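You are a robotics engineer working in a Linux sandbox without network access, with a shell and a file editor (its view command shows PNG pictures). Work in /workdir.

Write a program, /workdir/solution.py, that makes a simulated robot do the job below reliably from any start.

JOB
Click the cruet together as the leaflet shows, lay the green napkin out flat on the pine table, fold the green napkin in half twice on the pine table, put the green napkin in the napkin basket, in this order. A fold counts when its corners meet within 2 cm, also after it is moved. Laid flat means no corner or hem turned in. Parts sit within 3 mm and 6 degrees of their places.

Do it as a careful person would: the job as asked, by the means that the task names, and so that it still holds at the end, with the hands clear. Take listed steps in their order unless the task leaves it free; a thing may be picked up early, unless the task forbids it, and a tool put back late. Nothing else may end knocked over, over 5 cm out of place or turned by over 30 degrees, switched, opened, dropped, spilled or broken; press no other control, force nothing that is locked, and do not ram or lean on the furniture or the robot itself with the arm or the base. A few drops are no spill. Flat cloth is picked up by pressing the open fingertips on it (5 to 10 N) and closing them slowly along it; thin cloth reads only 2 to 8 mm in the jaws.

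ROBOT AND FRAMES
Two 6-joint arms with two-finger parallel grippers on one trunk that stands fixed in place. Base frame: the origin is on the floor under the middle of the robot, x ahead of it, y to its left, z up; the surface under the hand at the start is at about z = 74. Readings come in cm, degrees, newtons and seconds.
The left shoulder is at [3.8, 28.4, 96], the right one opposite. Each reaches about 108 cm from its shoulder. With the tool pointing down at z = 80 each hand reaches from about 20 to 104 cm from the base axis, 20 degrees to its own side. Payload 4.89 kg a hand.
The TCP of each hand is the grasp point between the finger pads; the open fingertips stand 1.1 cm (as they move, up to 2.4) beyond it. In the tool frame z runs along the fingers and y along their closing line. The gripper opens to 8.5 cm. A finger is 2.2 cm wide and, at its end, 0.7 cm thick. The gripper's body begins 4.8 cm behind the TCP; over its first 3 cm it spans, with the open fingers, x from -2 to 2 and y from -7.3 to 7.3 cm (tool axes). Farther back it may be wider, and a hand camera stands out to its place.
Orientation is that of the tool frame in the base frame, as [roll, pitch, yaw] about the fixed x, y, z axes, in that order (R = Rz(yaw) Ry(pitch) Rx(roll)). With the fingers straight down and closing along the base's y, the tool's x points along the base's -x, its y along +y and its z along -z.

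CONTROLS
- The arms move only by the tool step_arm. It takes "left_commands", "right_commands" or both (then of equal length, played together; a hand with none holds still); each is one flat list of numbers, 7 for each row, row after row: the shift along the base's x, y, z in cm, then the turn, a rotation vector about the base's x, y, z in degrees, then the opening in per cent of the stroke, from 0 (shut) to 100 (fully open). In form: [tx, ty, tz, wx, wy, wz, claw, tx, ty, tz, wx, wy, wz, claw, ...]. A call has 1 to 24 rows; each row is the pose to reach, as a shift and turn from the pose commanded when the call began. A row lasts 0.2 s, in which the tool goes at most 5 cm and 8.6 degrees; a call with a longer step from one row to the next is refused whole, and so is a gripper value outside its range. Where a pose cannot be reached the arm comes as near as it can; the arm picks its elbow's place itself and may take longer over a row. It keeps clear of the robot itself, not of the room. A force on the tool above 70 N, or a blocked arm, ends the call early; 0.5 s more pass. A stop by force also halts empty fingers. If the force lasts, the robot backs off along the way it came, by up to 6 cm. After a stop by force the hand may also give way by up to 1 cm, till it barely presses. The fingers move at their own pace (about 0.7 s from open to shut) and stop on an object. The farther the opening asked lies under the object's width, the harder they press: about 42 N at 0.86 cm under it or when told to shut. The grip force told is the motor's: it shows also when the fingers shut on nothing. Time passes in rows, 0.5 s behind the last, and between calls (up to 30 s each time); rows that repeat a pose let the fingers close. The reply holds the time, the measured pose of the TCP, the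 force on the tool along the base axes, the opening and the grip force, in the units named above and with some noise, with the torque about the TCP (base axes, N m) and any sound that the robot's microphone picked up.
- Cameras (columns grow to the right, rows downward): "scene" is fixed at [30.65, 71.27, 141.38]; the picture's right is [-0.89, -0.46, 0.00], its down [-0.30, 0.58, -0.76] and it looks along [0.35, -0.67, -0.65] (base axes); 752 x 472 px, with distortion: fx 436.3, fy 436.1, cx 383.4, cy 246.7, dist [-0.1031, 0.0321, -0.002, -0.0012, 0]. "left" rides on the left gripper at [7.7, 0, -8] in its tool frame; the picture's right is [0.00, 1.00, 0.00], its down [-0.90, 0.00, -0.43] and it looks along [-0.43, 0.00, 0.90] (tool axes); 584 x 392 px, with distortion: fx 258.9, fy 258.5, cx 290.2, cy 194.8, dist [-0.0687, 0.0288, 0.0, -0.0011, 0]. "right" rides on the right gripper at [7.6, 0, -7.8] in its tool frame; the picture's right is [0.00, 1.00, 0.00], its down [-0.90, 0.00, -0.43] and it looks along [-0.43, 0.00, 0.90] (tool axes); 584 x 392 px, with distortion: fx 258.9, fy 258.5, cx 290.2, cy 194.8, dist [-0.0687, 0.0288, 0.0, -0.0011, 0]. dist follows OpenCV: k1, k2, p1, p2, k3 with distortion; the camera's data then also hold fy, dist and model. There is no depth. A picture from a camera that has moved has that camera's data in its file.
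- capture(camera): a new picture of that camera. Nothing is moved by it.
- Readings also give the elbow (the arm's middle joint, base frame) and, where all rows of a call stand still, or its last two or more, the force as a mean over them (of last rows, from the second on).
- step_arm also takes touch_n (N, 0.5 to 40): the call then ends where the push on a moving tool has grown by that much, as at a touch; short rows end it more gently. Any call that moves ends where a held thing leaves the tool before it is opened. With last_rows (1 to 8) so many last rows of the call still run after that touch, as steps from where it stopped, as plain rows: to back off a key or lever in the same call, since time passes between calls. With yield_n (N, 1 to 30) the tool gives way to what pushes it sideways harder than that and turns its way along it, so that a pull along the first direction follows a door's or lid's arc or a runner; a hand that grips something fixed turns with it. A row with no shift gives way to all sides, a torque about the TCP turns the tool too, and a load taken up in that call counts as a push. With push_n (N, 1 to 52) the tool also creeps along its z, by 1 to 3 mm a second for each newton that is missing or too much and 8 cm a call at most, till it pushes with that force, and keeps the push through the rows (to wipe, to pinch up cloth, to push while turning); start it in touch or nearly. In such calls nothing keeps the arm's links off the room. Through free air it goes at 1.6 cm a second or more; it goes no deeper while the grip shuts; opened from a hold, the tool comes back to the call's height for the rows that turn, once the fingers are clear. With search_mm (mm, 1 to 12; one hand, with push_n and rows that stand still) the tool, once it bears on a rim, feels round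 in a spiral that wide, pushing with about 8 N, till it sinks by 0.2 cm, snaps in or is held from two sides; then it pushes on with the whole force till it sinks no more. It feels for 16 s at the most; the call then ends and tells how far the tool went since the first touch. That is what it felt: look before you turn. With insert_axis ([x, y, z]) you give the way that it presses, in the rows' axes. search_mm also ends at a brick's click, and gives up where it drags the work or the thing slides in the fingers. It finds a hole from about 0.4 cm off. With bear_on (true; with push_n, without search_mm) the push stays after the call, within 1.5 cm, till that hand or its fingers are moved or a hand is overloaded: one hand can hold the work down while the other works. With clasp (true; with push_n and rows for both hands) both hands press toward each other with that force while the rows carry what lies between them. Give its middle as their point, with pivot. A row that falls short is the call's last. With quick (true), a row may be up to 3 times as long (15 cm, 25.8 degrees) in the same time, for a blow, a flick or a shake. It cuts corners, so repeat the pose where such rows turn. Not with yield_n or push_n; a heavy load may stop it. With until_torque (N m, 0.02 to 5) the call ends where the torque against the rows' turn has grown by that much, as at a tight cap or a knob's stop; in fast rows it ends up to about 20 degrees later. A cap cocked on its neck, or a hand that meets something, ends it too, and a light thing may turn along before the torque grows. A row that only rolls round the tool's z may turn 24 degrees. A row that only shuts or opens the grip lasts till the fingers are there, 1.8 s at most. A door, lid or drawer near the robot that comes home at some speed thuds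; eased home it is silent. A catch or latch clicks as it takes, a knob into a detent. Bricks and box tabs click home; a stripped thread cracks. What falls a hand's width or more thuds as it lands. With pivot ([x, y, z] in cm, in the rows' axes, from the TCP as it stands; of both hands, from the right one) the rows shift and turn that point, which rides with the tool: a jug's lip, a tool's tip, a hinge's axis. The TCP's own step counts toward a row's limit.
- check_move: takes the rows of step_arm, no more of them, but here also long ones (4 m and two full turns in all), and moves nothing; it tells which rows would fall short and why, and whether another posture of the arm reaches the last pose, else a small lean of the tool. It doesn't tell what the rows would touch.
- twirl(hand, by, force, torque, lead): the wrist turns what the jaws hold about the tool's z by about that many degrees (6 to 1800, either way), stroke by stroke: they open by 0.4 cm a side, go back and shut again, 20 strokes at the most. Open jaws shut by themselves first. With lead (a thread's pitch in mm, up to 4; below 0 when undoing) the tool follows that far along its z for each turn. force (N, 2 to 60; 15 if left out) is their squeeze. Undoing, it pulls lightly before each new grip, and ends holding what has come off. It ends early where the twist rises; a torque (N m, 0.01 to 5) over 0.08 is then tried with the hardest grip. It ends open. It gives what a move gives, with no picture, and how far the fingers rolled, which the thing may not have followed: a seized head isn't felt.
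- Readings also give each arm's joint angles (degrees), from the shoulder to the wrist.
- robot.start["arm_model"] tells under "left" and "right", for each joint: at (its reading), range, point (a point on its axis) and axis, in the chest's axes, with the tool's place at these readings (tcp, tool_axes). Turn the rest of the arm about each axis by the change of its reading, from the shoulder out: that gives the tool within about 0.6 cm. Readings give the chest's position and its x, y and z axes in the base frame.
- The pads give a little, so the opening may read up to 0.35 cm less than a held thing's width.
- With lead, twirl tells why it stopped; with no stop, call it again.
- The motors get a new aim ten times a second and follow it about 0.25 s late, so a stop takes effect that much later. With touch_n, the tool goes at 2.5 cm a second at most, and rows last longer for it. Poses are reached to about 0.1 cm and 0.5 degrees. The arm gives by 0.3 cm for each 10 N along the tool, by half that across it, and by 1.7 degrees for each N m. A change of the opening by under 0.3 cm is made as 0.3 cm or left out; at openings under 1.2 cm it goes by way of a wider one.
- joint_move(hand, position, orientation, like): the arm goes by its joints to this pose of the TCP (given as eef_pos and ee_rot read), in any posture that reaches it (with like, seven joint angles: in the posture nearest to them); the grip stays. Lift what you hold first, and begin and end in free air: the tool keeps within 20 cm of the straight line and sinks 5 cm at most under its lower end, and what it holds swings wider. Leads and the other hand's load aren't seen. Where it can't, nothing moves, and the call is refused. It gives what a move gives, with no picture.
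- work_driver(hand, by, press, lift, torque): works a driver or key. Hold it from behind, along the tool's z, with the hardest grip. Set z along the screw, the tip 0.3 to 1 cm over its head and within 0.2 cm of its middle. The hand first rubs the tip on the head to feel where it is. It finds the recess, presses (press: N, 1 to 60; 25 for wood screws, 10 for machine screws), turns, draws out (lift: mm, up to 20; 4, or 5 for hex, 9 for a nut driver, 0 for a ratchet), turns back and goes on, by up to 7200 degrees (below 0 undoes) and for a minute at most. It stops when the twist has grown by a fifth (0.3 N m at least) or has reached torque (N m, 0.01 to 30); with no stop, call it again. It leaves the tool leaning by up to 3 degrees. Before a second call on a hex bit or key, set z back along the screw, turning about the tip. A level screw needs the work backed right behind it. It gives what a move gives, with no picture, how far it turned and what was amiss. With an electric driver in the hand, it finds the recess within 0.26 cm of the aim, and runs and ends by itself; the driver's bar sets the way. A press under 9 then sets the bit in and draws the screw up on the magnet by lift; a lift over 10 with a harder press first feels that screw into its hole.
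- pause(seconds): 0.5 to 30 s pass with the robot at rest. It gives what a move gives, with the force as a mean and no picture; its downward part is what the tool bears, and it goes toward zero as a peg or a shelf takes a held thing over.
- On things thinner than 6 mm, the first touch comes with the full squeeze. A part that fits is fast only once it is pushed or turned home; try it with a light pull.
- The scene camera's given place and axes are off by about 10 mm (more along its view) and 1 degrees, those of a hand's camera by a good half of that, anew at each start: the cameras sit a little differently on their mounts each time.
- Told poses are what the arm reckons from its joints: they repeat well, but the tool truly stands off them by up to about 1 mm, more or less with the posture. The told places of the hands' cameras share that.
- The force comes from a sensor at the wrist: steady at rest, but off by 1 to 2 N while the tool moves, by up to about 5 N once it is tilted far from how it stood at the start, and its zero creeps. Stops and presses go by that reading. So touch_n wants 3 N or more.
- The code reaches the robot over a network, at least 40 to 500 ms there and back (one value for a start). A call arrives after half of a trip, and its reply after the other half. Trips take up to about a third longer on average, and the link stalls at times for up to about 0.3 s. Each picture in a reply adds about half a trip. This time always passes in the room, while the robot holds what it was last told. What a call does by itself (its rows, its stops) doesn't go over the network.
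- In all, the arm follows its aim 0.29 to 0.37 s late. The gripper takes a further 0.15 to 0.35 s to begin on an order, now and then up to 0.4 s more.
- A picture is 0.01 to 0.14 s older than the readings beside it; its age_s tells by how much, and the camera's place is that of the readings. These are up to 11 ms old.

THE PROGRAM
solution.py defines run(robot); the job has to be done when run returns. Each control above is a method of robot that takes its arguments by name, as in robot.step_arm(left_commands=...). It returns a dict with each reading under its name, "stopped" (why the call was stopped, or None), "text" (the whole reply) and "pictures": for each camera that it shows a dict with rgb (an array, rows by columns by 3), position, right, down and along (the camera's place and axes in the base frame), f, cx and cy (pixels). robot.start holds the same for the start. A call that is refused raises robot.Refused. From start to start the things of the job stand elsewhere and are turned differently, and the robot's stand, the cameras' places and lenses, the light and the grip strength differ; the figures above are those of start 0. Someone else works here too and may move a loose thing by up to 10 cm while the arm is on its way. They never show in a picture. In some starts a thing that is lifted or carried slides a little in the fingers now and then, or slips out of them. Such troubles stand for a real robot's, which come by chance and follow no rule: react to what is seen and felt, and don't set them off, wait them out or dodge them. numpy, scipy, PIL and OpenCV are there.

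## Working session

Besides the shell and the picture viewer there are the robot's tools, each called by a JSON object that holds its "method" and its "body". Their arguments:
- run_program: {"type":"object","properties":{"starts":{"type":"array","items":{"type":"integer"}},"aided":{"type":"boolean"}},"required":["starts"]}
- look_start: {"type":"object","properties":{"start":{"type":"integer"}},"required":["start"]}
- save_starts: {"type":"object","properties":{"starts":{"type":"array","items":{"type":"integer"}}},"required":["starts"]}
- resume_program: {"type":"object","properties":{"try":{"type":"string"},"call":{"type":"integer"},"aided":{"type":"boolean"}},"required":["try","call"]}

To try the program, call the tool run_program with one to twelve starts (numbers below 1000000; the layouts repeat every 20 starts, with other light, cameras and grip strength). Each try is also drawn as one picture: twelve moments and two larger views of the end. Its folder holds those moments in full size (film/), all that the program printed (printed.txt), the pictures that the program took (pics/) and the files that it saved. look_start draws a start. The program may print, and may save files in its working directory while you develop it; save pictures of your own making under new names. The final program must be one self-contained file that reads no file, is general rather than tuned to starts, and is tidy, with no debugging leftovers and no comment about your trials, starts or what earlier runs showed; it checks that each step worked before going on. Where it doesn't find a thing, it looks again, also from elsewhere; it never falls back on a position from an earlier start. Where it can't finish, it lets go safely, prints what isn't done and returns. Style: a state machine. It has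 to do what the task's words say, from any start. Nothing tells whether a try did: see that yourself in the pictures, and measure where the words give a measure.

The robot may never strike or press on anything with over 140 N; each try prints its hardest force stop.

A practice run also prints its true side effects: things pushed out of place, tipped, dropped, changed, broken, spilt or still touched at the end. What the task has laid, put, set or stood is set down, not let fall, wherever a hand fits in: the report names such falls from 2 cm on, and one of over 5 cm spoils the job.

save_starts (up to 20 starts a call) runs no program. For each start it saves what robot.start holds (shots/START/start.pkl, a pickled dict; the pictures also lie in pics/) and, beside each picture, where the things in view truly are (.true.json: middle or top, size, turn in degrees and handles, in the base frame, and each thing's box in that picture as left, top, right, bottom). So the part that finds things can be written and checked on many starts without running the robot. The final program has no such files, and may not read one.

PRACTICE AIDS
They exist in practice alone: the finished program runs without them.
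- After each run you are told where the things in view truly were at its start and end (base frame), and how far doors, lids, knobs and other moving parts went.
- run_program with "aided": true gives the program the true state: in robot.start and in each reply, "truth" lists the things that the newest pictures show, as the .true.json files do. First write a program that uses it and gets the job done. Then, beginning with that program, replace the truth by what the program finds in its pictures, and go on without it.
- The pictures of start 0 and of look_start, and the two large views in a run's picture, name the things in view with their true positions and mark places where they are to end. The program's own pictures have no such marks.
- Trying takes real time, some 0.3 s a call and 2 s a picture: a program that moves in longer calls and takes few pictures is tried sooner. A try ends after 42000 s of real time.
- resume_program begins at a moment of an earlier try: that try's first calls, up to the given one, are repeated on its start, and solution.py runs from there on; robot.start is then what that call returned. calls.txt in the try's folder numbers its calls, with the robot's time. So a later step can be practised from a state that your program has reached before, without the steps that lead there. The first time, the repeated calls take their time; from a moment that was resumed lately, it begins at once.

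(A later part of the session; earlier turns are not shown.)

```bash
cd /workdir && cat src/50_cloth_vision.py src/xs.py src/x30.py src/xl.py src/x28.py; cat tools/build.py
```

```text
# ---------------------------------------------------------------- seeing the napkin

SIZE = 30.0


def greenness(tone):
    return tone[..., 1] - 0.15 - np.maximum(tone[..., 0], tone[..., 2] - 0.48)


def disc(radius):
    return cv2.getStructuringElement(cv2.MORPH_ELLIPSE, (2 * int(round(radius)) + 1,) * 2)


def morph(mask, operation, radius):
    return cv2.morphologyEx(mask.astype(np.uint8), operation, disc(radius)) > 0


def largest(mask):
    labels, count = ndimage.label(mask)
    return labels == 1 + np.argmax(np.bincount(labels.ravel())[1:]) if count else mask > 0


def green_patch(views, sheet, edge):
    """The places on the table that the napkin roughly covers."""
    green = blur(greenness(mean_tone(views, sheet.points(TABLE + 0.5))), 0.8) > 0.08
    return sheet.xy[largest(morph(green & in_reach(sheet.xy, edge, 48), cv2.MORPH_CLOSE, 1.5 / sheet.step))]


def local_mean(image, weights, sigma, spare=1e-9):
    small = lambda layer: cv2.resize(np.float32(layer), None, fx=0.25, fy=0.25, interpolation=cv2.INTER_AREA)
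    mean = blur(small(image * weights), sigma / 4) / (blur(small(weights), sigma / 4) + spare)
    return cv2.resize(mean, image.shape[::-1])


class Outline:
    """The napkin's outline on a level, as points at even steps, anticlockwise.
    It is followed over the table's edge for as far as `beyond`."""

    STEP = 0.25

    def __init__(self, views, centre, edge, z=TABLE + 0.2, beyond=0.0):
        self.views = views
        self.sheet = sheet = Sheet(centre, 30, 0.125)
        cells = 1 / sheet.step
        samples = [view.sample(sheet.points(z)) for view in views]
        green = sum(seen & (blur(greenness(tone), 1.2) > 0.08) for tone, seen in samples)
        green = largest(morph((green > 0) & in_reach(sheet.xy, edge, 48), cv2.MORPH_CLOSE, 1.5 * cells))
        on_table = sheet.xy[..., 0] > edge
        near = ndimage.binary_fill_holes(morph(green, cv2.MORPH_DILATE, 1.3 * cells)) & on_table
        core = morph(near, cv2.MORPH_ERODE, 2.3 * cells)
        near |= ~on_table & (sheet.xy[..., 0] > edge - beyond) & near[np.argmax(on_table[:, 0]) + int(cells)]
        cloth, known, weave = near.copy(), ~near, 0j * near
        for tone, seen in samples:
            if not (seen & core).any():
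                continue
            cool = blur(tone[..., 1:].mean(-1) - tone[..., 0], 1.0)
            cool -= local_mean(cool, seen & ~near & (np.abs(cool) < 0.16) & (tone[..., 1] > -1.2), 4 * cells, 0.01)
            lit = blur(tone[..., 1], 1.0) > np.median(tone[seen & core, 1]) - 0.7
            cloth &= ~seen | ((cool > 0.38 * local_mean(cool, seen & core, 2 * cells)) & (on_table | lit))
            known |= seen
            bend = blur(tone[..., 0], 0.5 * cells)
            for _ in range(2):
                bend = np.gradient(bend, axis=0) + 1j * np.gradient(bend, axis=1)
            weave += morph(seen, cv2.MORPH_ERODE, cells) * bend ** 2 / (np.abs(bend) + 1e-6)
        cloth = morph(morph(cloth & known, cv2.MORPH_OPEN, 0.15 * cells), cv2.MORPH_CLOSE, 0.9 * cells)
        self.mask = ndimage.binary_fill_holes(largest(cloth))
        self.area = self.mask.sum() * sheet.step ** 2
        self.whole = self.area > 40 and not (morph(self.mask, cv2.MORPH_DILATE, 2) & ~known).any()
        if self.area > 40:
            self._trace(weave * morph(self.mask, cv2.MORPH_ERODE, 0.8 * cells))

    def _trace(self, weave):
        sheet = self.sheet
        self.depth = ndimage.distance_transform_edt(self.mask) * sheet.step
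        rim = cv2.findContours(self.mask.astype(np.uint8), cv2.RETR_EXTERNAL, cv2.CHAIN_APPROX_NONE)[0][0]
        rim = ndimage.gaussian_filter1d(sheet.place(rim[:, 0, ::-1]) @ [1, 1j], 1.5, mode='wrap')
        way = np.r_[0, np.cumsum(np.abs(np.roll(rim, -1) - rim))]
        rim = np.interp(np.arange(0, way[-1], self.STEP), way, np.r_[rim, rim[0]])
        self.points = np.column_stack([rim.real, rim.imag])

        def ahead(length):
            return np.roll(rim, -int(length / self.STEP))

        self.turn = np.angle((ahead(2.5) - ahead(0.5)) / (ahead(-0.5) - ahead(-2.5)), deg=True)
        tangent = np.exp(1j * np.angle(ahead(1.25) - ahead(-1.25)))
        inside = rim + 1.5j * tangent
        parts = [sheet.read(blur(part, 1.1 / sheet.step), np.column_stack([inside.real, inside.imag]))
                 for part in (weave.real, weave.imag, np.abs(weave))]
        self.hemlike = np.clip(((parts[0] + 1j * parts[1]) / tangent ** 4).real / (0.7 * parts[2] + 1e-6), -1, 1)

    def fit(self, size=None):
        """The corners of a rectangle laid on the outline, anticlockwise from the near right one."""
        rim = self.points @ [1, 1j]
        chords = np.roll(rim, -16) - rim
        axis = np.exp(0.25j * np.angle((chords ** 4).sum()))
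        local, along = rim / axis, chords / axis
        sides = [np.median((local / out).real[(along / out).imag > 0.7 * np.abs(along)]) for out in (1, 1j, -1, -1j)]
        middle = (sides[0] - sides[2] + 1j * (sides[1] - sides[3])) / 2
        self.extent = np.array([sides[0] + sides[2], sides[1] + sides[3]])
        length, width = self.extent if size is None else size
        corners = axis * (middle + np.array([-1 - 1j, 1 - 1j, 1 + 1j, -1 + 1j]).view(float).reshape(4, 2) @ [length / 2, 0.5j * width])
        return np.column_stack([corners.real, corners.imag])

    def corners(self):
        """The points that stand out farthest toward the rectangle's corners."""
        ideal = self.fit()
        outward = [unit(ideal[k] - ideal[k - 1]) + unit(ideal[k] - ideal[k - 3]) for k in range(4)]
        return self.points[np.argmax(self.points @ np.transpose(outward), axis=0)]

    def nearest(self, point):
        return self.points[np.argmin(np.linalg.norm(self.points - point, axis=1))]

    def cornerness(self):
        """At the outline's sharp bends, how much they look like the napkin's own corners; elsewhere 0."""
        legs = ndimage.uniform_filter1d(self.hemlike, 10, mode='wrap')
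        woven = np.minimum(np.roll(legs, 10), np.roll(legs, -10)).clip(0, 1)
        turn = ndimage.gaussian_filter1d(self.turn, 2, mode='wrap')
        peaks = turn == ndimage.maximum_filter1d(turn, 17, mode='wrap')
        return peaks * ((turn - 35) / 40).clip(0, 1) * (0.3 + 0.7 * woven)

    def grip_at(self, index, sense):
        """Where to pinch next to a point of the outline, and the way from there along the hem."""
        start, first, last = (self.points[(index + sense * steps) % len(self.points)] for steps in (0, 4, 24))
        way = unit(last - first)
        inward = sense * across(way)
        for along, inside in sorted(product((3.3, 3.9, 4.5, 5.1), (1.2, 1.7, 2.2, 2.8)), key=sum):
            point = start + along * way + ((first - start) @ inward + inside) * inward
            if self.sheet.read(self.depth, np.array([point - 2.3 * way, point + 2.3 * way])).min() > 0.6:
                break
        return point, way

    def agreement(self, point, radius, z):
        """How alike two pictures show the cloth round a point, if it lies at that height."""
        sheet = Sheet(point, radius, 0.1)
        (first, seen), (second, also_seen) = (view.sample(sheet.points(z)) for view in self.views[-2:])
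        patch = seen & also_seen & (np.linalg.norm(sheet.xy - point, axis=-1) < radius)
        return np.corrcoef(blur(first[..., 0], 2)[patch], blur(second[..., 0], 2)[patch])[0, 1] if patch.sum() > 100 else 1.0

    def flaws(self):
        """For a napkin that is nearly flat, its corners that are blunt, drawn in or curled up; otherwise None."""
        points = self.corners()
        sides = np.linalg.norm(points - np.roll(points, 1, axis=0), axis=1)
        off = np.linalg.norm(points - self.fit(self.extent.clip(SIZE - 1.2, SIZE)), axis=1)
        log('FLAT?', round(self.area / 900, 3), self.extent, 'sides', sides, 'off', off)  # DEV
        if self.area < 0.89 * SIZE ** 2 or self.extent.min() < SIZE - 2.2 or sides.min() < SIZE - 5:
            return None
        middle = points.mean(0)
        level = max(TABLE + np.arange(-0.3, 0.8, 0.1), key=lambda z: self.agreement(middle, 6, z))
        lying = np.array([self.agreement(point + 1.3 * unit(middle - point), 1.3, level + 0.05) for point in points])
        log('LYING', lying, level)  # DEV
        short = np.minimum(sides, np.roll(sides, -1)) < SIZE - 2.4
        return list(np.flatnonzero((lying < 0.75) | (off > np.where(short, 0.8, 1.2))))

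    def is_folded(self, length, width):
        """Whether it fills a rectangle of about that size and stands out nowhere."""
        ideal = self.fit()
        along = unit(ideal[1] - ideal[0])
        bounds = np.ptp(self.points @ np.array([along, across(along)]).T, axis=0)
        filled = self.area / bounds.prod()
        log('FOLDED?', self.extent, bounds, filled)  # DEV
        return filled > 0.8 and (bounds < [length + 1.6, width + 1.6]).all() and (bounds > [length - 4, width - 4]).all()
SKIP=900
def setup(robot):
    job=Job(robot); r=job.rig
    r.mount={'left':np.array([-0.2445,-0.2058,-0.003,0.0193,0.0121,-0.1297]),'right':np.array([0.3969,-0.0023,0.0179,0.041,0.545,-0.418])}
    r.wood={'left':np.array([5.485,5.3375,5.024]),'right':np.array([5.561,5.493,5.170])}
    __import__('pickle').dump((r.mount,r.wood),open('cal.pkl','wb'))
    job.napkin=Napkin(r,36.5,BASKET._replace(centre=np.array([51.3,32.2]),yaw=0.),TRAY._replace(centre=np.array([53,-34.85]),yaw=7.))
    return job
def run(robot):
    import traceback
    try: trial(setup(robot))
    except Exception: log(traceback.format_exc()); print('ERR')
def tc(): return np.array(TRUTH['green napkin']['own_corners'])
def tq(r,tag): log('  TQ',tag,*[(h[0],r.reply[h+'_torque'],r.reply[h+'_ee_rot']) for h in HANDS])
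def staged(n,pinches,force,stages):
    r=n.rig; hands=n.hands; hands.pinches=pinches; before=tc()
    hands.come_over(pinches,TABLE); r.move({h:[p] for h,p in pinch_poses(pinches,TABLE+.9).items()},speed=5,hold=2); tq(r,'free')
    r.move({h:[Pose()] for h in HANDS},hold=7,push_n=force); tq(r,'pressed')
    for o in stages:
        r.move({h:[Pose(opening=o)] for h in HANDS},jaw_speed=3.0,push_n=force); tq(r,o)
        r.look('left'); log('  MOVED',(tc()-before)[:,:2])
    r.move({h:[Pose(opening=0.)] for h in HANDS}); r.move({h:[Pose(r.pos(h)+.8*UP)] for h in HANDS},speed=5,hold=2)
    report(n,'gathered'); hands.find_line(); d=tc()-before; log('  MOVED',d[:,:2]); return d
def twophase(n,pinches,force,gather,rise,diag=True):
    r=n.rig; hands=n.hands; hands.pinches=pinches; before=tc()
    def mv():
        if diag: r.look('left'); log('  MOVED',(tc()-before)[:,:2])
    hands.come_over(pinches,TABLE); r.move({h:[p] for h,p in pinch_poses(pinches,TABLE+.6).items()},speed=5,hold=1)
    r.move({h:[Pose()] for h in HANDS},hold=6,push_n=force)
    r.move({h:[Pose(opening=p.span-gather)] for h,p in pinches.items()},jaw_speed=2.5,push_n=force); mv()
    z=np.mean([(r.pos(h)+tips_offset(r.aim[h].rot,r.width(h)))[2] for h in HANDS]); log('Z',z); z+=rise
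    span=pinches['left'].span-gather
    def poses(o): return pinch_poses({h:p._replace(span=o) for h,p in pinches.items()},z)
    r.move({h:[poses(o)[h] for o in (span,span,span-.8,span-1.6,2.0)] for h in HANDS},jaw_speed=4.0); mv()
    r.move({h:[poses(.55)[h]] for h in HANDS},jaw_speed=4.0,hold=1)
    r.move({h:[Pose(opening=0.)] for h in HANDS}); r.move({h:[Pose(r.pos(h)+.8*UP)] for h in HANDS},speed=5,hold=2)
    report(n,'gathered'); hands.find_line(); d=tc()-before; log('  MOVED',d[:,:2]); return d
def tipz(r,h): return (r.pos(h)+tips_offset(r.aim[h].rot,r.width(h)))[2]
def gather3(n,pinches,force,upto,rise):
    r=n.rig; hands=n.hands; hands.pinches=pinches; before=tc()
    def mv(): r.look('right'); log('  MOVED',(tc()-before)[:,:2])
    hands.come_over(pinches,TABLE); r.move({h:[p] for h,p in pinch_poses(pinches,TABLE+.6).items()},speed=5,hold=1)
    r.move({h:[Pose()] for h in HANDS},hold=6,push_n=force)
    r.move({h:[Pose(opening=upto)] for h,p in pinches.items()},jaw_speed=2.5,push_n=force); mv()
    r.move({h:[Pose(r.pos(h)+rise*UP)] for h in HANDS},hold=1); mv()
    r.move({h:[Pose(opening=1.0)] for h in HANDS},jaw_speed=3.0,hold=1)
    r.move({h:[Pose(opening=0.)] for h in HANDS}); r.move({h:[Pose(r.pos(h)+.5*UP)] for h in HANDS},speed=5,hold=2)
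    report(n,'gathered'); hands.find_line(); d=tc()-before; log('  MOVED',d[:,:2]); return d
def flap_pose(hands,h,way,along,height,lean,opening):
    arm=hands.half*heading(hands.angle); yaw=hands.angle+hands.turns[h]
    return reaching(h,at(hands.centre+SIDE[h]*arm+along*way,TABLE+height),yaw,lean*way+lean_apart(h,2*arm,yaw),opening,level=True)
def trial(job):
    n=job.napkin; VAR.update(shots=('pushed','under','raised','gathered','laid'))
    n.see(); job.done=2; state=job.fold_once
    while state and state not in (job.shake_out,job.check_flat) and job.rig.reply['time']<540:
        log('STATE',state.__name__); state=state()
LAY={(87.5, -20.5, -4): 0, (87.5, -35.5, 134): 1, (82.5, -30.5, -163): 2, (77.5, -20.5, 118): 3, (72.5, -30.5, 33): 4, (77.5, -20.5, 92): 5, (82.5, -25.5, -32): 6, (72.5, -30.5, 107): 7, (92.5, -35.5, -114): 8, (77.5, -35.5, -48): 9, (72.5, -35.5, 63): 10, (72.5, -30.5, -113): 11, (82.5, -25.5, 72): 12, (82.5, -25.5, 90): 13, (77.5, -20.5, -20): 14, (77.5, -25.5, -65): 15, (92.5, -30.5, 60): 16, (82.5, -20.5, -87): 17, (82.5, -15.5, 7): 18, (92.5, -25.5, 46): 19}
def layout(): return LAY[(*TRUTH['pine table']['top'][:2],round(_yaw0))]
_begin=Job.begin_napkin; _cal=Job.calibrate
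def calibrate(self):
    global _yaw0; _yaw0=TRUTH['cruet stand']['yaw']; return _cal(self)
def begin_napkin(self):
    VAR.update(variant(layout())); log('VAR',VAR); return _begin(self)
Job.begin_napkin=begin_napkin; Job.calibrate=calibrate
_run=run
def run(robot):
    try: _run(robot)
    except Exception as e:
        import traceback; log(traceback.format_exc()); print('ERR',repr(e)[:200])
def trial(job):
    n=job.napkin; VAR.update(shots=('under','raised','gathered','laid','released'))
    n.track=lambda d:np.array([n.edge+d,-5.])
    n.see_folded(); job.done=3; state=job.check_overhang
    while state and state!=job.shake_out and job.rig.reply['time']<540:
        log('STATE',state.__name__); state=state()
import sys,glob,re
# build.py [final | experiment files...]
mods=sorted(glob.glob('/workdir/src/[0-9][0-9]_*.py'))
s=''.join(open(m).read() for m in mods)
if sys.argv[1:]==['final']:
    s=''.join(l for l in s.splitlines(True) if not l.rstrip().endswith('# DEV'))
    s=re.sub(r'\n{4,}','\n\n\n',s); s=re.sub(r'\n\n\n(    def |TABLE)',r'\n\n\1',s).rstrip()+'\n'
else:
    for x in sys.argv[1:]: s+='\n'+open('/workdir/src/'+x+'.py').read()
open('/workdir/solution.py','w').write(s)
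compile(s,'solution.py','exec'); print(len(s.splitlines()),'lines')
```

```bash
cd /workdir && grep -v '^box' runs/040*/log.txt | grep -v '^   pic' | cut -c1-260 | head -120
```

```text
#2 t=305.2 l [56.22, 11.39, 108.18] F[0.6, -0.6, -0.2] w8.53 g0.0 r [56.21, -12.63, 108.17] F[-0.6, 0.0, 0.7] w8.47 g0.0   
NAP seen [[3.1, -11.0, 0.1], [6.7, 18.3, 0.1], [35.7, 14.2, 0.3], [32.4, -14.3, 0.1]] top 1.0 open 1.0 d [28.7, 29.3, 29.5, 29.5, 41.2, 41.5] lane [36.5, -0.6]
STATE fold_once
#5 t=310.5 l [58.16, 21.41, 88.02] F[0.0, 0.2, 0.0] w5.25 g0.2 r [53.29, -18.53, 87.97] F[-0.7, -0.3, 1.4] w5.19 g0.2   
#6 t=313.0 l [57.21, 14.54, 85.03] F[0.4, -0.1, 0.4] w5.25 g0.0 r [54.17, -11.57, 85.06] F[-0.5, -0.6, 0.9] w5.19 g0.1   
SIGHT left -14.65 14.55 29.2 -0.05 [20.81, 15.02]
SIGHT right -14.95 14.4 29.35 -0.27 [17.94, -10.96]
#9 t=318.1 l [57.32, 14.52, 76.8] F[0.1, -0.6, 0.2] w5.25 g0.1 r [54.43, -11.56, 76.83] F[-0.5, 0.2, 1.3] w5.19 g0.1 touch_n  
#10 t=319.5 l [57.36, 14.53, 76.19] F[-0.4, 0.2, 2.5] w5.25 g0.4 r [54.44, -11.57, 76.32] F[-0.6, -0.2, 0.9] w5.19 g0.2 push_n  
#11 t=324.9 l [57.32, 14.49, 76.56] F[-0.8, 0.4, 6.0] w0.55 g2.8 r [54.46, -11.53, 76.61] F[-0.7, -0.4, 4.5] w0.52 g0.1 push_n  
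STAGE1 {'left': (0.55, 2.8), 'right': (0.52, 0.1)}
#12 t=326.3 l [57.37, 14.47, 76.54] F[-2.2, 0.7, 11.8] w0.2 g29.8 r [54.47, -11.52, 76.6] F[-1.0, -1.0, 5.0] w0.2 g30.0   
#13 t=327.7 l [57.32, 14.47, 77.16] F[0.2, -0.1, -0.4] w0.2 g29.7 r [54.47, -11.5, 77.24] F[-0.6, 0.1, 0.1] w0.2 g29.5   
PINCH {'left': 0.2, 'right': 0.2} [29.7, 29.5] 
NAP gathered [[5.1, -11.3, 0.1], [8.4, 17.9, 0.1], [33.5, 14.8, 0.1], [30.4, -14.1, 0.1]] top 2.5 open 0.87 d [25.3, 25.5, 29.1, 29.4, 38.6, 38.8] lane [36.5, -0.6]
#17 t=334.3 l [38.36, -10.9, 93.36] F[0.4, 0.2, -0.2] w0.2 g29.3 r [63.04, -19.36, 93.43] F[-1.5, 0.1, 0.6] w0.2 g29.6   
#18 t=336.3 l [36.34, -18.84, 93.36] F[0.2, 0.2, -0.3] w0.2 g29.5 r [62.48, -19.15, 93.4] F[-0.7, -0.2, 0.3] w0.2 g29.8   
#19 t=340.6 l [36.38, 4.1, 77.41] F[-0.1, -0.1, 0.2] w0.2 g29.7 r [62.48, 3.86, 77.35] F[-0.9, -0.5, 0.8] w0.2 g30.2   
NAP laid [[28.0, -8.4, 0.2], [-1.6, -8.3, -0.1], [-1.8, -7.1, -0.3], [27.5, -7.9, 0.1]] top 2.7 open 0.49 d [0.7, 1.2, 29.1, 29.3, 29.6, 29.8] lane [36.5, -0.6]
#23 t=343.4 l [36.36, 4.1, 77.4] F[0.0, -0.3, 0.1] w2.0 g0.0 r [62.49, 3.82, 77.39] F[-0.5, -0.5, 0.7] w2.0 g0.0   
#24 t=345.4 l [36.33, 6.17, 85.45] F[0.1, 0.0, -0.5] w2.0 g0.1 r [62.47, 5.75, 85.42] F[-0.7, 0.2, 0.2] w2.0 g0.0   
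NAP released [[28.0, -8.4, 0.2], [-1.5, -8.4, -0.1], [-1.7, -7.1, -0.5], [27.5, -7.9, 0.1]] top 1.9 open 0.51 d [0.7, 1.4, 29.0, 29.2, 29.5, 29.7] lane [36.5, -0.6]
#26 t=348.4 l [48.19, 11.07, 108.24] F[0.3, -0.2, -0.5] w8.53 g0.1 r [48.16, -13.03, 108.27] F[0.5, 0.3, 0.5] w8.53 g0.0   
NAP seen [[28.0, -8.3, 0.2], [-1.5, -8.3, -0.1], [-1.7, -7.0, -0.5], [27.5, -7.8, 0.1]] top 1.9 open 0.51 d [0.7, 1.4, 29.0, 29.2, 29.5, 29.7] lane [36.5, -0.7]
FOLDED? [29.22, 14.1] [29.5, 14.82] 0.96
STATE check_overhang
OVERHANG [1.58, 1.68]
FOLDED? [29.22, 14.1] [29.5, 14.82] 0.96
STATE fold_again
#29 t=354.1 l [34.53, 3.59, 82.46] F[1.1, 1.3, -0.1] w8.53 g0.0 r [34.48, -7.98, 82.46] F[-1.0, 0.1, -1.2] w8.53 g0.1   
#30 t=356.5 l [38.96, 3.61, 74.69] F[0.6, 1.2, -0.5] w8.53 g0.2 r [38.99, -8.03, 74.63] F[-1.5, -0.3, -0.9] w8.53 g0.1   
NAP under [[28.0, -8.3, 0.2], [-1.5, -8.3, -0.1], [-1.7, -7.0, -0.5], [27.5, -7.8, 0.1]] top 1.9 open 0.51 d [0.7, 1.4, 29.0, 29.2, 29.5, 29.7] lane [36.5, -0.7]
#34 t=359.2 l [38.94, 3.59, 77.88] F[1.3, 1.1, -0.6] w8.53 g0.0 r [38.94, -8.07, 77.86] F[-0.9, -0.5, -1.6] w8.53 g0.1   
NAP raised [[28.0, -8.3, 0.2], [-1.1, -8.1, 2.3], [-1.1, -6.9, 2.1], [27.5, -7.8, 0.1]] top 3.7 open 0.5 d [0.7, 1.2, 28.7, 28.7, 29.2, 29.2] lane [36.5, -0.7]
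#38 t=362.9 l [34.95, 3.74, 76.68] F[1.5, 1.3, 1.4] w0.35 g5.4 r [34.92, -8.14, 76.62] F[-1.6, 0.4, -1.5] w0.55 g0.3   
#39 t=368.7 l [34.95, 3.74, 76.68] F[1.2, 1.1, 1.3] w0.35 g5.7 r [35.0, -8.14, 76.81] F[0.0, -1.0, 2.2] w0.29 g29.7   
#40 t=370.8 l [34.94, 3.77, 77.19] F[0.9, 1.1, -0.1] w0.2 g29.9 r [34.99, -8.23, 77.32] F[-1.7, 0.0, -1.3] w0.2 g30.0   
PINCH {'left': 0.2, 'right': 0.2} [29.9, 30.0] 
NAP gathered [[26.7, -8.0, 0.1], [-1.4, -8.4, 3.1], [-1.0, -7.1, 2.6], [26.7, -7.3, 0.1]] top 3.3 open 0.5 d [0.7, 1.4, 27.8, 27.8, 28.3, 28.3] lane [36.5, -0.7]
#44 t=376.8 l [33.44, 5.0, 92.55] F[0.0, -0.1, 0.2] w0.2 g29.5 r [33.47, -6.96, 92.54] F[-1.0, -0.7, 0.0] w0.2 g29.5   
#45 t=382.4 l [50.73, 4.94, 89.08] F[0.4, -0.4, 0.1] w0.2 g29.9 r [50.72, -6.98, 89.08] F[-0.7, -0.7, 0.2] w0.2 g30.0   
NAP top [[0.0, -5.5, 0.1], [14.2, -7.1, 14.8], [14.2, -5.9, 14.2], [-0.4, -3.8, 0.2]] top 15.0 open 0.29 d [1.3, 1.7, 20.0, 20.3, 20.5, 20.9] lane [36.5, -0.7]
END [0.25, 1.83] 2.06 -4.82
#49 t=387.5 l [38.42, 7.05, 77.68] F[1.0, 1.3, -0.1] w0.2 g29.7 r [36.51, -4.73, 77.73] F[-0.5, -0.4, -1.2] w0.2 g29.4   
NAP laid [[0.0, -5.4, 0.1], [-0.1, -4.9, 3.4], [0.6, -3.7, 3.0], [-0.4, -3.8, 0.2]] top 3.7 open 0.25 d [1.4, 1.7, 3.0, 3.3, 3.4, 3.4] lane [36.5, -0.7]
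#53 t=390.2 l [38.42, 7.04, 77.68] F[1.6, 1.4, -0.3] w2.0 g0.1 r [36.52, -4.73, 77.73] F[-0.8, -0.3, -1.3] w2.0 g0.0   
#54 t=392.1 l [37.41, 7.16, 85.67] F[0.8, 0.9, -0.7] w2.0 g0.1 r [35.53, -4.75, 85.78] F[-0.9, -0.4, -1.6] w2.0 g0.2   
NAP released [[0.0, -5.4, 0.1], [-1.5, -4.7, 0.2], [-1.2, -3.9, 0.3], [-0.4, -3.8, 0.2]] top 3.3 open 0.26 d [0.8, 0.9, 1.4, 1.7, 1.7, 1.9] lane [36.5, -0.7]
#56 t=395.0 l [38.46, 6.95, 77.7] F[-0.2, 0.1, 0.2] w0.0 g23.1 r [36.44, -4.85, 77.74] F[-0.9, -0.5, 0.3] w0.0 g23.5   
#57 t=396.7 l [38.45, 6.97, 76.99] F[0.3, -0.2, 0.1] w0.0 g23.1 r [36.43, -4.83, 77.05] F[-0.8, -0.4, 0.7] w0.0 g23.8   
#58 t=397.9 l [38.42, 6.96, 81.56] F[0.6, -0.2, -0.2] w0.0 g23.6 r [36.41, -4.84, 81.56] F[-0.8, -0.8, 0.1] w0.0 g24.1   
#59 t=402.4 l [48.21, 11.01, 108.24] F[-0.1, -0.3, 0.3] w8.47 g0.0 r [48.17, -13.08, 108.25] F[-1.2, -0.9, 0.3] w8.53 g0.0   
NAP seen [[0.1, -5.5, 0.1], [-1.4, -5.1, 0.1], [-1.1, -4.1, 0.3], [-0.4, -3.9, 0.2]] top 2.8 open 0.27 d [0.7, 1.1, 1.6, 1.6, 1.7, 1.9] lane [36.5, -0.8]
FOLDED? [14.85, 14.47] [15.15, 14.89] 0.97
STATE check_overhang
OVERHANG [1.56, 0.43]
FOLDED? [14.85, 14.47] [15.15, 14.89] 0.97
STATE push_to_edge
#62 t=407.1 l [53.34, 12.86, 88.38] F[0.4, -0.6, 0.0] w0.0 g21.9 r [51.34, -12.89, 88.36] F[0.0, -0.1, 1.0] w0.0 g22.8   
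#63 t=409.1 l [52.79, 6.03, 77.7] F[0.5, -0.2, -0.2] w0.0 g22.5 r [51.87, -6.11, 77.71] F[-0.9, -0.8, 0.9] w0.0 g23.2   
#64 t=411.8 l [50.04, 6.05, 76.49] F[1.9, -0.1, 2.9] w0.0 g22.4 r [50.25, -6.1, 76.54] F[1.3, -0.7, 3.7] w0.0 g23.7   
NAP pushed [[-0.2, -5.6, 0.1], [-1.7, -5.3, 0.1], [-1.4, -4.2, 0.2], [-0.7, -4.1, 0.2]] top 3.4 open 0.26 d [0.7, 1.1, 1.5, 1.6, 1.6, 1.8] lane [36.5, -0.8]
#68 t=414.5 l [50.5, 6.07, 84.51] F[0.0, 0.3, -0.2] w0.0 g22.2 r [50.72, -6.15, 84.55] F[-1.0, -0.9, -0.1] w0.0 g22.9   
#69 t=418.4 l [48.14, 11.08, 108.3] F[0.2, -0.7, -0.1] w8.53 g0.0 r [48.22, -13.07, 108.27] F[-1.1, 0.3, 0.5] w8.53 g0.1   
NAP seen [[-0.3, -5.8, 0.1], [-1.7, -5.4, 0.1], [-1.5, -4.4, 0.3], [-0.7, -4.2, 0.2]] top 3.2 open 0.27 d [0.8, 1.0, 1.5, 1.6, 1.7, 1.9] lane [36.5, -0.7]
STATE check_overhang
OVERHANG [1.8, 0.99]
FOLDED? [14.71, 14.45] [14.94, 15.02] 0.96
STATE push_to_edge
#72 t=423.1 l [52.52, 12.89, 88.42] F[0.2, 0.1, 0.2] w0.0 g24.1 r [51.11, -12.76, 88.45] F[-0.6, 0.1, 0.5] w0.0 g23.2   
#73 t=425.2 l [52.11, 6.15, 77.7] F[0.1, 0.1, 0.4] w0.0 g24.6 r [51.44, -6.01, 77.68] F[-1.0, -0.9, 0.6] w0.0 g23.1   
#74 t=427.6 l [49.93, 6.14, 76.48] F[1.8, 0.4, 2.5] w0.0 g23.9 r [50.11, -6.05, 76.54] F[1.0, -1.0, 3.5] w0.0 g22.9   
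NAP pushed [[-0.3, -5.8, 0.1], [-1.8, -5.4, 0.1], [-1.5, -4.4, 0.2], [-0.8, -4.2, 0.2]] top 3.4 open 0.26 d [0.7, 1.0, 1.6, 1.6, 1.7, 1.8] lane [36.5, -0.7]
#78 t=430.3 l [50.47, 6.19, 84.52] F[0.0, 0.0, -0.1] w0.0 g24.3 r [50.59, -6.11, 84.57] F[-0.8, -0.4, -0.2] w0.0 g22.7   
#79 t=434.2 l [48.22, 11.06, 108.3] F[0.0, -0.3, -0.5] w8.53 g0.1 r [48.21, -13.06, 108.31] F[-0.7, -0.3, 0.4] w8.53 g0.1   
NAP seen [[-0.3, -5.7, 0.1], [-1.8, -5.3, 0.1], [-1.6, -4.3, 0.3], [-0.8, -4.1, 0.2]] top 3.2 open 0.26 d [0.8, 1.0, 1.6, 1.6, 1.7, 1.9] lane [36.5, -0.8]
STATE check_overhang
OVERHANG [1.92, 1.06]
FOLDED? [14.71, 14.49] [15.05, 15.04] 0.95
STATE push_to_edge
#82 t=439.0 l [52.49, 12.91, 88.41] F[0.4, -0.4, -0.1] w0.0 g22.4 r [50.94, -12.79, 88.43] F[-0.6, 0.0, 1.2] w0.0 g24.3   
#83 t=441.1 l [52.06, 6.11, 77.67] F[0.3, 0.4, 0.3] w0.0 g21.9 r [51.37, -6.11, 77.74] F[-0.6, -0.6, 0.3] w0.0 g24.3   
#84 t=443.5 l [49.97, 6.16, 76.49] F[2.0, 0.8, 2.9] w0.0 g22.2 r [50.13, -6.04, 76.53] F[1.7, 0.3, 3.5] w0.0 g23.8   
NAP pushed [[-0.3, -5.7, 0.1], [-1.8, -5.3, 0.1], [-1.6, -4.3, 0.2], [-0.8, -4.1, 0.2]] top 3.4 open 0.26 d [0.8, 1.0, 1.6, 1.6, 1.7, 1.9] lane [36.5, -0.8]
#88 t=446.3 l [50.5, 6.22, 84.51] F[-0.3, -0.1, -0.1] w0.0 g22.1 r [50.63, -6.15, 84.53] F[-0.7, -0.3, 0.3] w0.0 g24.1   
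#89 t=450.1 l [48.18, 11.04, 108.27] F[0.1, -0.7, -0.2] w8.53 g0.1 r [48.22, -13.06, 108.29] F[-1.0, -0.5, 0.6] w8.53 g0.1   
NAP seen [[-0.3, -5.8, 0.1], [-1.8, -5.4, 0.1], [-1.6, -4.4, 0.3], [-0.8, -4.2, 0.2]] top 3.2 open 0.26 d [0.8, 1.0, 1.6, 1.6, 1.7, 1.9] lane [36.5, -0.7]
STATE check_overhang
OVERHANG [1.94, 1.09]
FOLDED? [14.71, 14.46] [14.97, 14.95] 0.96
STATE push_to_edge
#92 t=455.0 l [52.45, 12.89, 88.42] F[0.3, 0.1, 0.2] w0.0 g24.7 r [50.95, -12.82, 88.37] F[-0.7, 0.3, 0.9] w0.0 g24.3   
#93 t=457.1 l [51.96, 6.15, 77.66] F[0.3, 0.2, -0.1] w0.0 g23.9 r [51.32, -6.11, 77.68] F[-1.6, -1.1, 0.9] w0.0 g24.5   
#94 t=459.5 l [49.99, 6.15, 76.5] F[1.7, 0.7, 2.5] w0.0 g24.5 r [50.08, -6.03, 76.53] F[1.2, -0.7, 3.4] w0.0 g23.8   
NAP pushed [[-0.3, -5.8, 0.1], [-1.8, -5.4, 0.1], [-1.6, -4.4, 0.2], [-0.8, -4.2, 0.2]] top 3.4 open 0.26 d [0.8, 1.0, 1.6, 1.6, 1.7, 1.9] lane [36.5, -0.7]
#98 t=462.3 l [50.52, 6.2, 84.55] F[-0.2, 0.1, -0.5] w0.0 g23.6 r [50.58, -6.12, 84.56] F[-1.5, -0.5, 0.1] w0.0 g24.0   
#99 t=466.1 l [48.2, 11.08, 108.24] F[0.2, -0.3, -0.1] w8.47 g0.1 r [48.22, -13.05, 108.29] F[-0.8, -0.3, 0.4] w8.53 g0.0   
NAP seen [[-0.3, -5.7, 0.1], [-1.8, -5.3, 0.1], [-1.6, -4.3, 0.3], [-0.8, -4.1, 0.2]] top 3.2 open 0.26 d [0.8, 1.0, 1.6, 1.6, 1.7, 1.9] lane [36.5, -0.8]
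STATE check_overhang
OVERHANG [1.96, 1.09]
FOLDED? [14.73, 14.49] [15.02, 14.99] 0.96
STATE push_to_edge
#102 t=470.8 l [52.52, 12.89, 88.43] F[0.3, -0.5, 0.4] w0.0 g22.9 r [50.92, -12.88, 88.4] F[-0.5, -0.3, 0.7] w0.0 g15.5   
#103 t=472.9 l [52.04, 6.1, 77.69] F[0.2, 0.2, 0.1] w0.0 g22.9 r [51.37, -6.09, 77.67] F[-0.8, -0.8, 0.3] w0.0 g16.0   
#104 t=475.3 l [49.98, 6.17, 76.51] F[0.4, 0.1, -0.3] w0.0 g23.2 r [50.15, -6.07, 76.54] F[0.8, 0.0, 4.0] w0.0 g15.7   
NAP pushed [[-0.3, -5.7, 0.1], [-1.8, -5.3, 0.1], [-1.6, -4.3, 0.2], [-0.8, -4.1, 0.2]] top 3.3 open 0.26 d [0.8, 1.0, 1.6, 1.6, 1.7, 1.9] lane [36.5, -0.8]
#108 t=478.0 l [50.51, 6.26, 84.59] F[0.1, -0.3, -0.3] w0.0 g23.5 r [50.64, -6.18, 84.53] F[-1.0, -0.5, 0.4] w0.0 g15.0   
#109 t=481.8 l [48.23, 11.12, 108.24] F[0.3, -0.5, 0.0] w8.53 g0.1 r [48.24, -13.04, 108.25] F[-0.4, -0.4, 0.8] w8.53 g0.2   
NAP seen [[-0.3, -5.9, 0.1], [-1.8, -5.5, 0.1], [-1.6, -4.5, 0.3], [-0.8, -4.3, 0.2]] top 3.2 open 0.26 d [0.8, 1.0, 1.6, 1.6, 1.7, 1.9] lane [36.5, -0.55]
STATE check_overhang
OVERHANG [1.93, 1.07]
FOLDED? [14.64, 14.47] [15.02, 15.01] 0.95
STATE push_to_edge
#112 t=486.7 l [52.38, 12.92, 88.41] F[0.2, -0.1, 0.3] w0.0 g23.9 r [50.88, -12.82, 88.46] F[-0.2, -0.5, 1.5] w0.0 g23.9   
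#113 t=488.7 l [51.99, 6.17, 77.7] F[0.1, -0.5, 0.3] w0.0 g24.0 r [51.34, -6.06, 77.73] F[-0.3, -1.3, 1.1] w0.0 g24.6   
#114 t=491.2 l [49.91, 6.12, 76.51] F[0.2, -0.2, 0.0] w0.0 g24.0 r [50.04, -6.03, 76.54] F[1.0, -0.7, 3.7] w0.0 g24.4   
NAP pushed [[-0.3, -5.9, 0.1], [-1.8, -5.5, 0.1], [-1.6, -4.5, 0.2], [-0.8, -4.3, 0.2]] top 3.4 open 0.26 d [0.8, 1.0, 1.6, 1.6, 1.7, 1.9] lane [36.5, -0.55]
#118 t=493.8 l [50.44, 6.2, 84.56] F[0.1, -0.3, -0.2] w0.0 g24.3 r [50.57, -6.15, 84.55] F[-1.0, 0.0, 0.6] w0.0 g24.4   
#119 t=497.6 l [48.24, 11.05, 108.2] F[0.2, -0.1, 0.2] w8.53 g0.1 r [48.24, -13.06, 108.27] F[-0.2, -0.7, 1.0] w8.53 g0.1   
NAP seen [[-0.3, -5.8, 0.1], [-1.8, -5.4, 0.1], [-1.6, -4.4, 0.2], [-0.8, -4.2, 0.2]] top 3.2 open 0.26 d [0.8, 1.0, 1.6, 1.6, 1.7, 1.9] lane [36.5, -0.65]
```

```bash
cd /workdir && cat src/20_view.py | sed -n 1,161p; cat tools/t_o.py; cat tools/mock2.py
```

```text
# ---------------------------------------------------------------- cameras

CAMERA_PLACE = np.array([7.7, 0.0, -7.9])
CAMERA_AXIS = np.array([-0.43, 0.0, 0.903])


def camera_pose(target, distance, yaw=0.0, pitch=25.5):
    """The pose at which a hand's camera faces the target; at the default pitch it looks straight down."""
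    rot = down(yaw, pitch)
    return Pose(np.asarray(target, float) - rot @ (distance * CAMERA_AXIS + CAMERA_PLACE), rot)


class View:
    """A picture with its camera, corrected by the error of its mount (shift and turn in camera axes)."""

    def __init__(self, picture, mount, wood, opening, holding=False):
        self.rgb = np.ascontiguousarray(picture['rgb'])
        self.tone = np.log(self.rgb + np.float32(6)) - np.float32(wood)
        self.matrix = np.array([[picture['f'], 0, picture['cx']],
                                [0, picture.get('fy', picture['f']), picture['cy']], [0, 0, 1.0]])
        self.dist = np.array(picture.get('dist', np.zeros(5)), float)
        self.told = np.array(picture['position'], float), np.array([picture[k] for k in ('right', 'down', 'along')]).T
        self.remount(mount)
        self.clear = self._past_fingers(opening, holding)

    def remount(self, mount):
        origin, axes = self.told
        self.origin = origin + axes @ mount[:3]
        self.axes = axes @ Rotation.from_rotvec(mount[3:], degrees=True).as_matrix()

    def project(self, points):
        local = (np.asarray(points, float) - self.origin) @ self.axes
        depth = np.maximum(local[..., 2], 1e-3)
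        x, y = np.clip(local[..., 0] / depth, -2, 2), np.clip(local[..., 1] / depth, -2, 2)
        k1, k2, p1, p2, k3 = self.dist
        r = x * x + y * y
        scale = 1 + r * (k1 + r * (k2 + r * k3))
        bent = np.stack([x * scale + 2 * p1 * x * y + p2 * (r + 2 * x * x),
                         y * scale + p1 * (r + 2 * y * y) + 2 * p2 * x * y], -1)
        return bent * np.diag(self.matrix)[:2] + self.matrix[:2, 2]

    def local_rays(self, pixels):
        flat = cv2.undistortPoints(np.asarray(pixels, float).reshape(-1, 1, 2), self.matrix, self.dist)[:, 0]
        rays = np.column_stack([flat, np.ones(len(flat))])
        return rays / np.linalg.norm(rays, axis=1, keepdims=True)

    def on_plane(self, pixels, z):
        rays = self.local_rays(pixels) @ self.axes.T
        return self.origin + rays * ((z - self.origin[2]) / rays[:, 2])[:, None]



    def _past_fingers(self, opening, holding):
        """The pixels that the hand itself leaves free."""
        to_camera = np.array([[0, 1, 0], [-CAMERA_AXIS[2], 0, CAMERA_AXIS[0]], CAMERA_AXIS])
        end, half = tip(opening), opening / 2
        blocks = [[(2.2, -4.8, -4.5, 4.5), (3.0, -6.0, -4.5, 4.5)]]
        for side in (1, -1):
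            inner = -0.3 if holding else half - 0.25
            pad = [(1.35, end + 0.2, inner, half + 1.1), (1.35, end - 4.0, inner, half + 1.8)]
            link = [(1.6, end - 3.0, half - 0.3, half + 2.4), (2.2, -5.0, 0.5, 7.5)]
            blocks += [[(x, z, side * a, side * b) for x, z, a, b in block] for block in (pad, link)]
        clear = np.ones(self.rgb.shape[:2], np.uint8)
        for block in blocks:
            corners = np.array([(s * x, y, z) for x, z, *ys in block for y in ys for s in (1, -1)])
            pixels = self.project(self.told[0] + (corners - CAMERA_PLACE) @ (self.told[1] @ to_camera).T)
            cv2.fillConvexPoly(clear, cv2.convexHull(np.round(pixels).astype(np.int32)), 0)
        return clear

    def sample(self, points):
        """The tone at points in the room, against that of the table's wood, and whether they are in view."""
        pixels = self.project(points).astype(np.float32)
        grid = pixels.reshape(-1, pixels.shape[-2], 2)
        tone = cv2.remap(self.tone, grid, None, cv2.INTER_LINEAR, borderMode=cv2.BORDER_REPLICATE)
        seen = cv2.remap(self.clear, grid, None, cv2.INTER_NEAREST)
        return tone.reshape(np.shape(points)), seen.reshape(np.shape(points)[:-1]) > 0


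class Sheet:
    """A square grid laid over the table: rows run along x, columns along y."""

    def __init__(self, centre, half, step):
        self.step = step
        count = 2 * int(round(half / step)) + 1
        self.corner = np.asarray(centre, float)[:2] - count // 2 * step
        self.xy = self.place(np.indices((count, count)).transpose(1, 2, 0))

    def place(self, cells):
        return self.corner + np.asarray(cells) * self.step

    def cell(self, xy):
        return (np.asarray(xy) - self.corner) / self.step

    def points(self, z):
        return np.dstack([self.xy, np.broadcast_to(z, self.xy.shape[:2])])

    def read(self, image, xy):
        cells = self.cell(xy)
        return ndimage.map_coordinates(image.astype(np.float32), np.moveaxis(cells, -1, 0), order=1)

    def peak(self, score):
        cell = np.unravel_index(np.argmax(score), score.shape)
        return self.place(cell), float(score[cell])


def blur(image, sigma):
    return cv2.GaussianBlur(np.asarray(image, np.float32), (0, 0), sigma)


def circle(radius, centre=(0.0, 0.0)):
    """An outline: points, and their outward normals."""
    normals = heading(np.linspace(0, 360, 90, endpoint=False)).T
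    return np.asarray(centre) + radius * normals, normals


def rectangle(length, width, yaw):
    points, normals = [], []
    for quarter in range(4):
        normal = heading(yaw + 90 * quarter)
        out, along = (width, length) if quarter % 2 else (length, width)
        for offset in np.arange(1.5 - along / 2, along / 2 - 1.4, 0.2):
            points.append(normal * out / 2 + offset * across(normal))
            normals.append(normal)
    return np.array(points), np.array(normals)


class Edges:
    """The edges that pictures show at one height. With a tint, only those count at which the
    tone changes that way from the outside of an outline to its inside."""

    def __init__(self, views, sheet, z, tint=None, faint=0.2):
        self.sheet, self.order = sheet, 2 if tint is None else 1
        self.field, self.weight = np.zeros(sheet.xy.shape, np.float32), np.zeros(sheet.xy.shape[:2], np.float32)
        for view in views:
            tone, seen = view.sample(sheet.points(z))
            tone = blur(tone if tint is None else tone @ np.float32(tint), max(0.8, 0.05 / sheet.step))
            gx, gy = np.gradient(tone, sheet.step, axis=(0, 1))
            if tint is None:
                power = (gx * gx + gy * gy).mean(2) + faint ** 2
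                field = np.dstack([(gx * gx - gy * gy).mean(2) / power, 2 * (gx * gy).mean(2) / power])
            else:
                field = -np.dstack([gx, gy]) / np.sqrt(gx * gx + gy * gy + faint ** 2)[..., None]
            self.field += field * seen[..., None]
            self.weight += seen

    def match(self, *outlines):
        """For each cell, how well the edges follow the outlines placed there, from -1 to 1."""
        points, normals = (np.vstack(part) for part in zip(*outlines))
        reach = int(np.abs(points).max() / self.sheet.step) + 2
        cells = points / self.sheet.step + reach
        angle = self.order * np.arctan2(normals[:, 1], normals[:, 0])
        low, rest = np.floor(cells).astype(int), cells % 1

        def gather(image, values):
            kernel = np.zeros((2 * reach + 1,) * 2, np.float32)
            for corner in np.ndindex(2, 2):
                np.add.at(kernel, tuple((low + corner).T), values * np.abs(1 - rest - corner).prod(1))
            return cv2.filter2D(image, -1, kernel / len(points), borderType=cv2.BORDER_CONSTANT)

        total = gather(self.field[..., 0], np.cos(angle)) + gather(self.field[..., 1], np.sin(angle))
        return total / np.maximum(gather(self.weight, 1.0) + 0.15, 0.7)
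exec(open('/workdir/tools/dev.py').read())
run=glob.glob(f'runs/{sys.argv[1]}*')[0]; m,w=pickle.load(open(f'{run}/cal.pkl','rb')); edge=float(sys.argv[2]); ims=[]
for grp in sys.argv[3:]:
    vs=[]
    for n in grp.split(','):
        f=glob.glob(f'{run}/pics/{n}_*.png')[0]; h=f.split('_')[-1][:-4]; vs.append(load(f,m[h],w[h]))
    c=green_patch(vs,Sheet((edge+20,-5),50,.4),edge).mean(0)
    O=Outline(vs,c,edge,74.4,5.0); print(grp,O.whole,O.fit()-[edge,0],O.extent)
    sh=Sheet(c,19,.07)
    for v in vs[:2]:
        t,seen=v.sample(sh.points(74.4)); im=np.ascontiguousarray(np.clip(np.exp(t+np.log([200,160,105]))-6,0,255).astype(np.uint8))
        for p in sh.cell(O.points): cv2.circle(im,(int(p[1]),int(p[0])),1,(0,0,255),-1)
        ims.append(im[::-1,::-1][:,100:-100])
sheet(ims,4)
exec(open('/workdir/tools/mock.py').read().split("if __name__")[0])
if sys.argv[1:]: exec(open('/workdir/src/'+sys.argv[1]+'.py').read())
C=[c for c in allcases() if c['open']<.99 and c['tag'][-1] in 't01'][::4]; OS=[(Outline(vs(c),c['o']+[19,0],c['o'][0]),c['o']) for c in C]
for j,(edge,by,L) in enumerate(((51.5,17.5,8),(31.5,22.5,4),(46.5,32,0),(51.5,27.5,19),(36.5,16.3,9),(36.5,32.5,3),(36.5,27,15))):
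    m=Mock(); LOG=open('log.txt','w'); r=Rig(m); o=np.array([edge,by-32]); N=Napkin(r,edge,BASKET._replace(centre=o+[15,32],yaw=2),TRAY._replace(centre=o+[16,-35],yaw=7)); ways=''
    if sys.argv[1:]: VAR.update(variant(L))
    r.look=lambda h:None; N.centred=lambda p,*a:p; find_box=lambda *a:None
    def up(): r.travel({h:within_reach(h,camera_pose(at(N.lane(23)+[0,12*SIDE[h]],74),42,0,10))._replace(opening=WIDE) for h in HANDS})
    for k,(O,o0) in enumerate(OS):
        up(); N.outline=moved(O,o-o0); p=N.hem_grips(); m.lose={3:'left',4:'right'}.get(k)
        if p: N.lay_out(*p); ways+='+-'[p[1]<0]
        else: ways+='0'; N.shake_out()
    t=m.o['time']; up(); N.outline=shape(N.lane(21),29.3,29.3,4); [(N.smooth(k),up()) for k in range(4)]; N.fold_once(); up(); N.outline=shape(N.track(16.6),29.3,14.5,2); N.push_to_edge(FLAT); up(); N.outline=shape(N.track(13.5),27,14.5,2); N.fold_again(); up()
    N.outline=shape(N.track(10),14.6,14.5,1); N.push_to_edge(FLAT/2); up(); N.outline=shape(N.track(6.2),12.4,14.5,1); N.stow(); up(); N.outline=shape(N.basket.centre,14.5,14.5,3); N.shake_out(); up(); r.park(*HANDS)
    print(edge,by,m._n,ways,'t/lay',round(t/len(OS)),'rest',round(m.o['time']-t),m.worst,flush=True); LOG.flush(); os.system("grep -E -B1 'CLOSE|Error|fell' log.txt | cut -c1-170 | head -8; grep -c TRAIL log.txt")
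```

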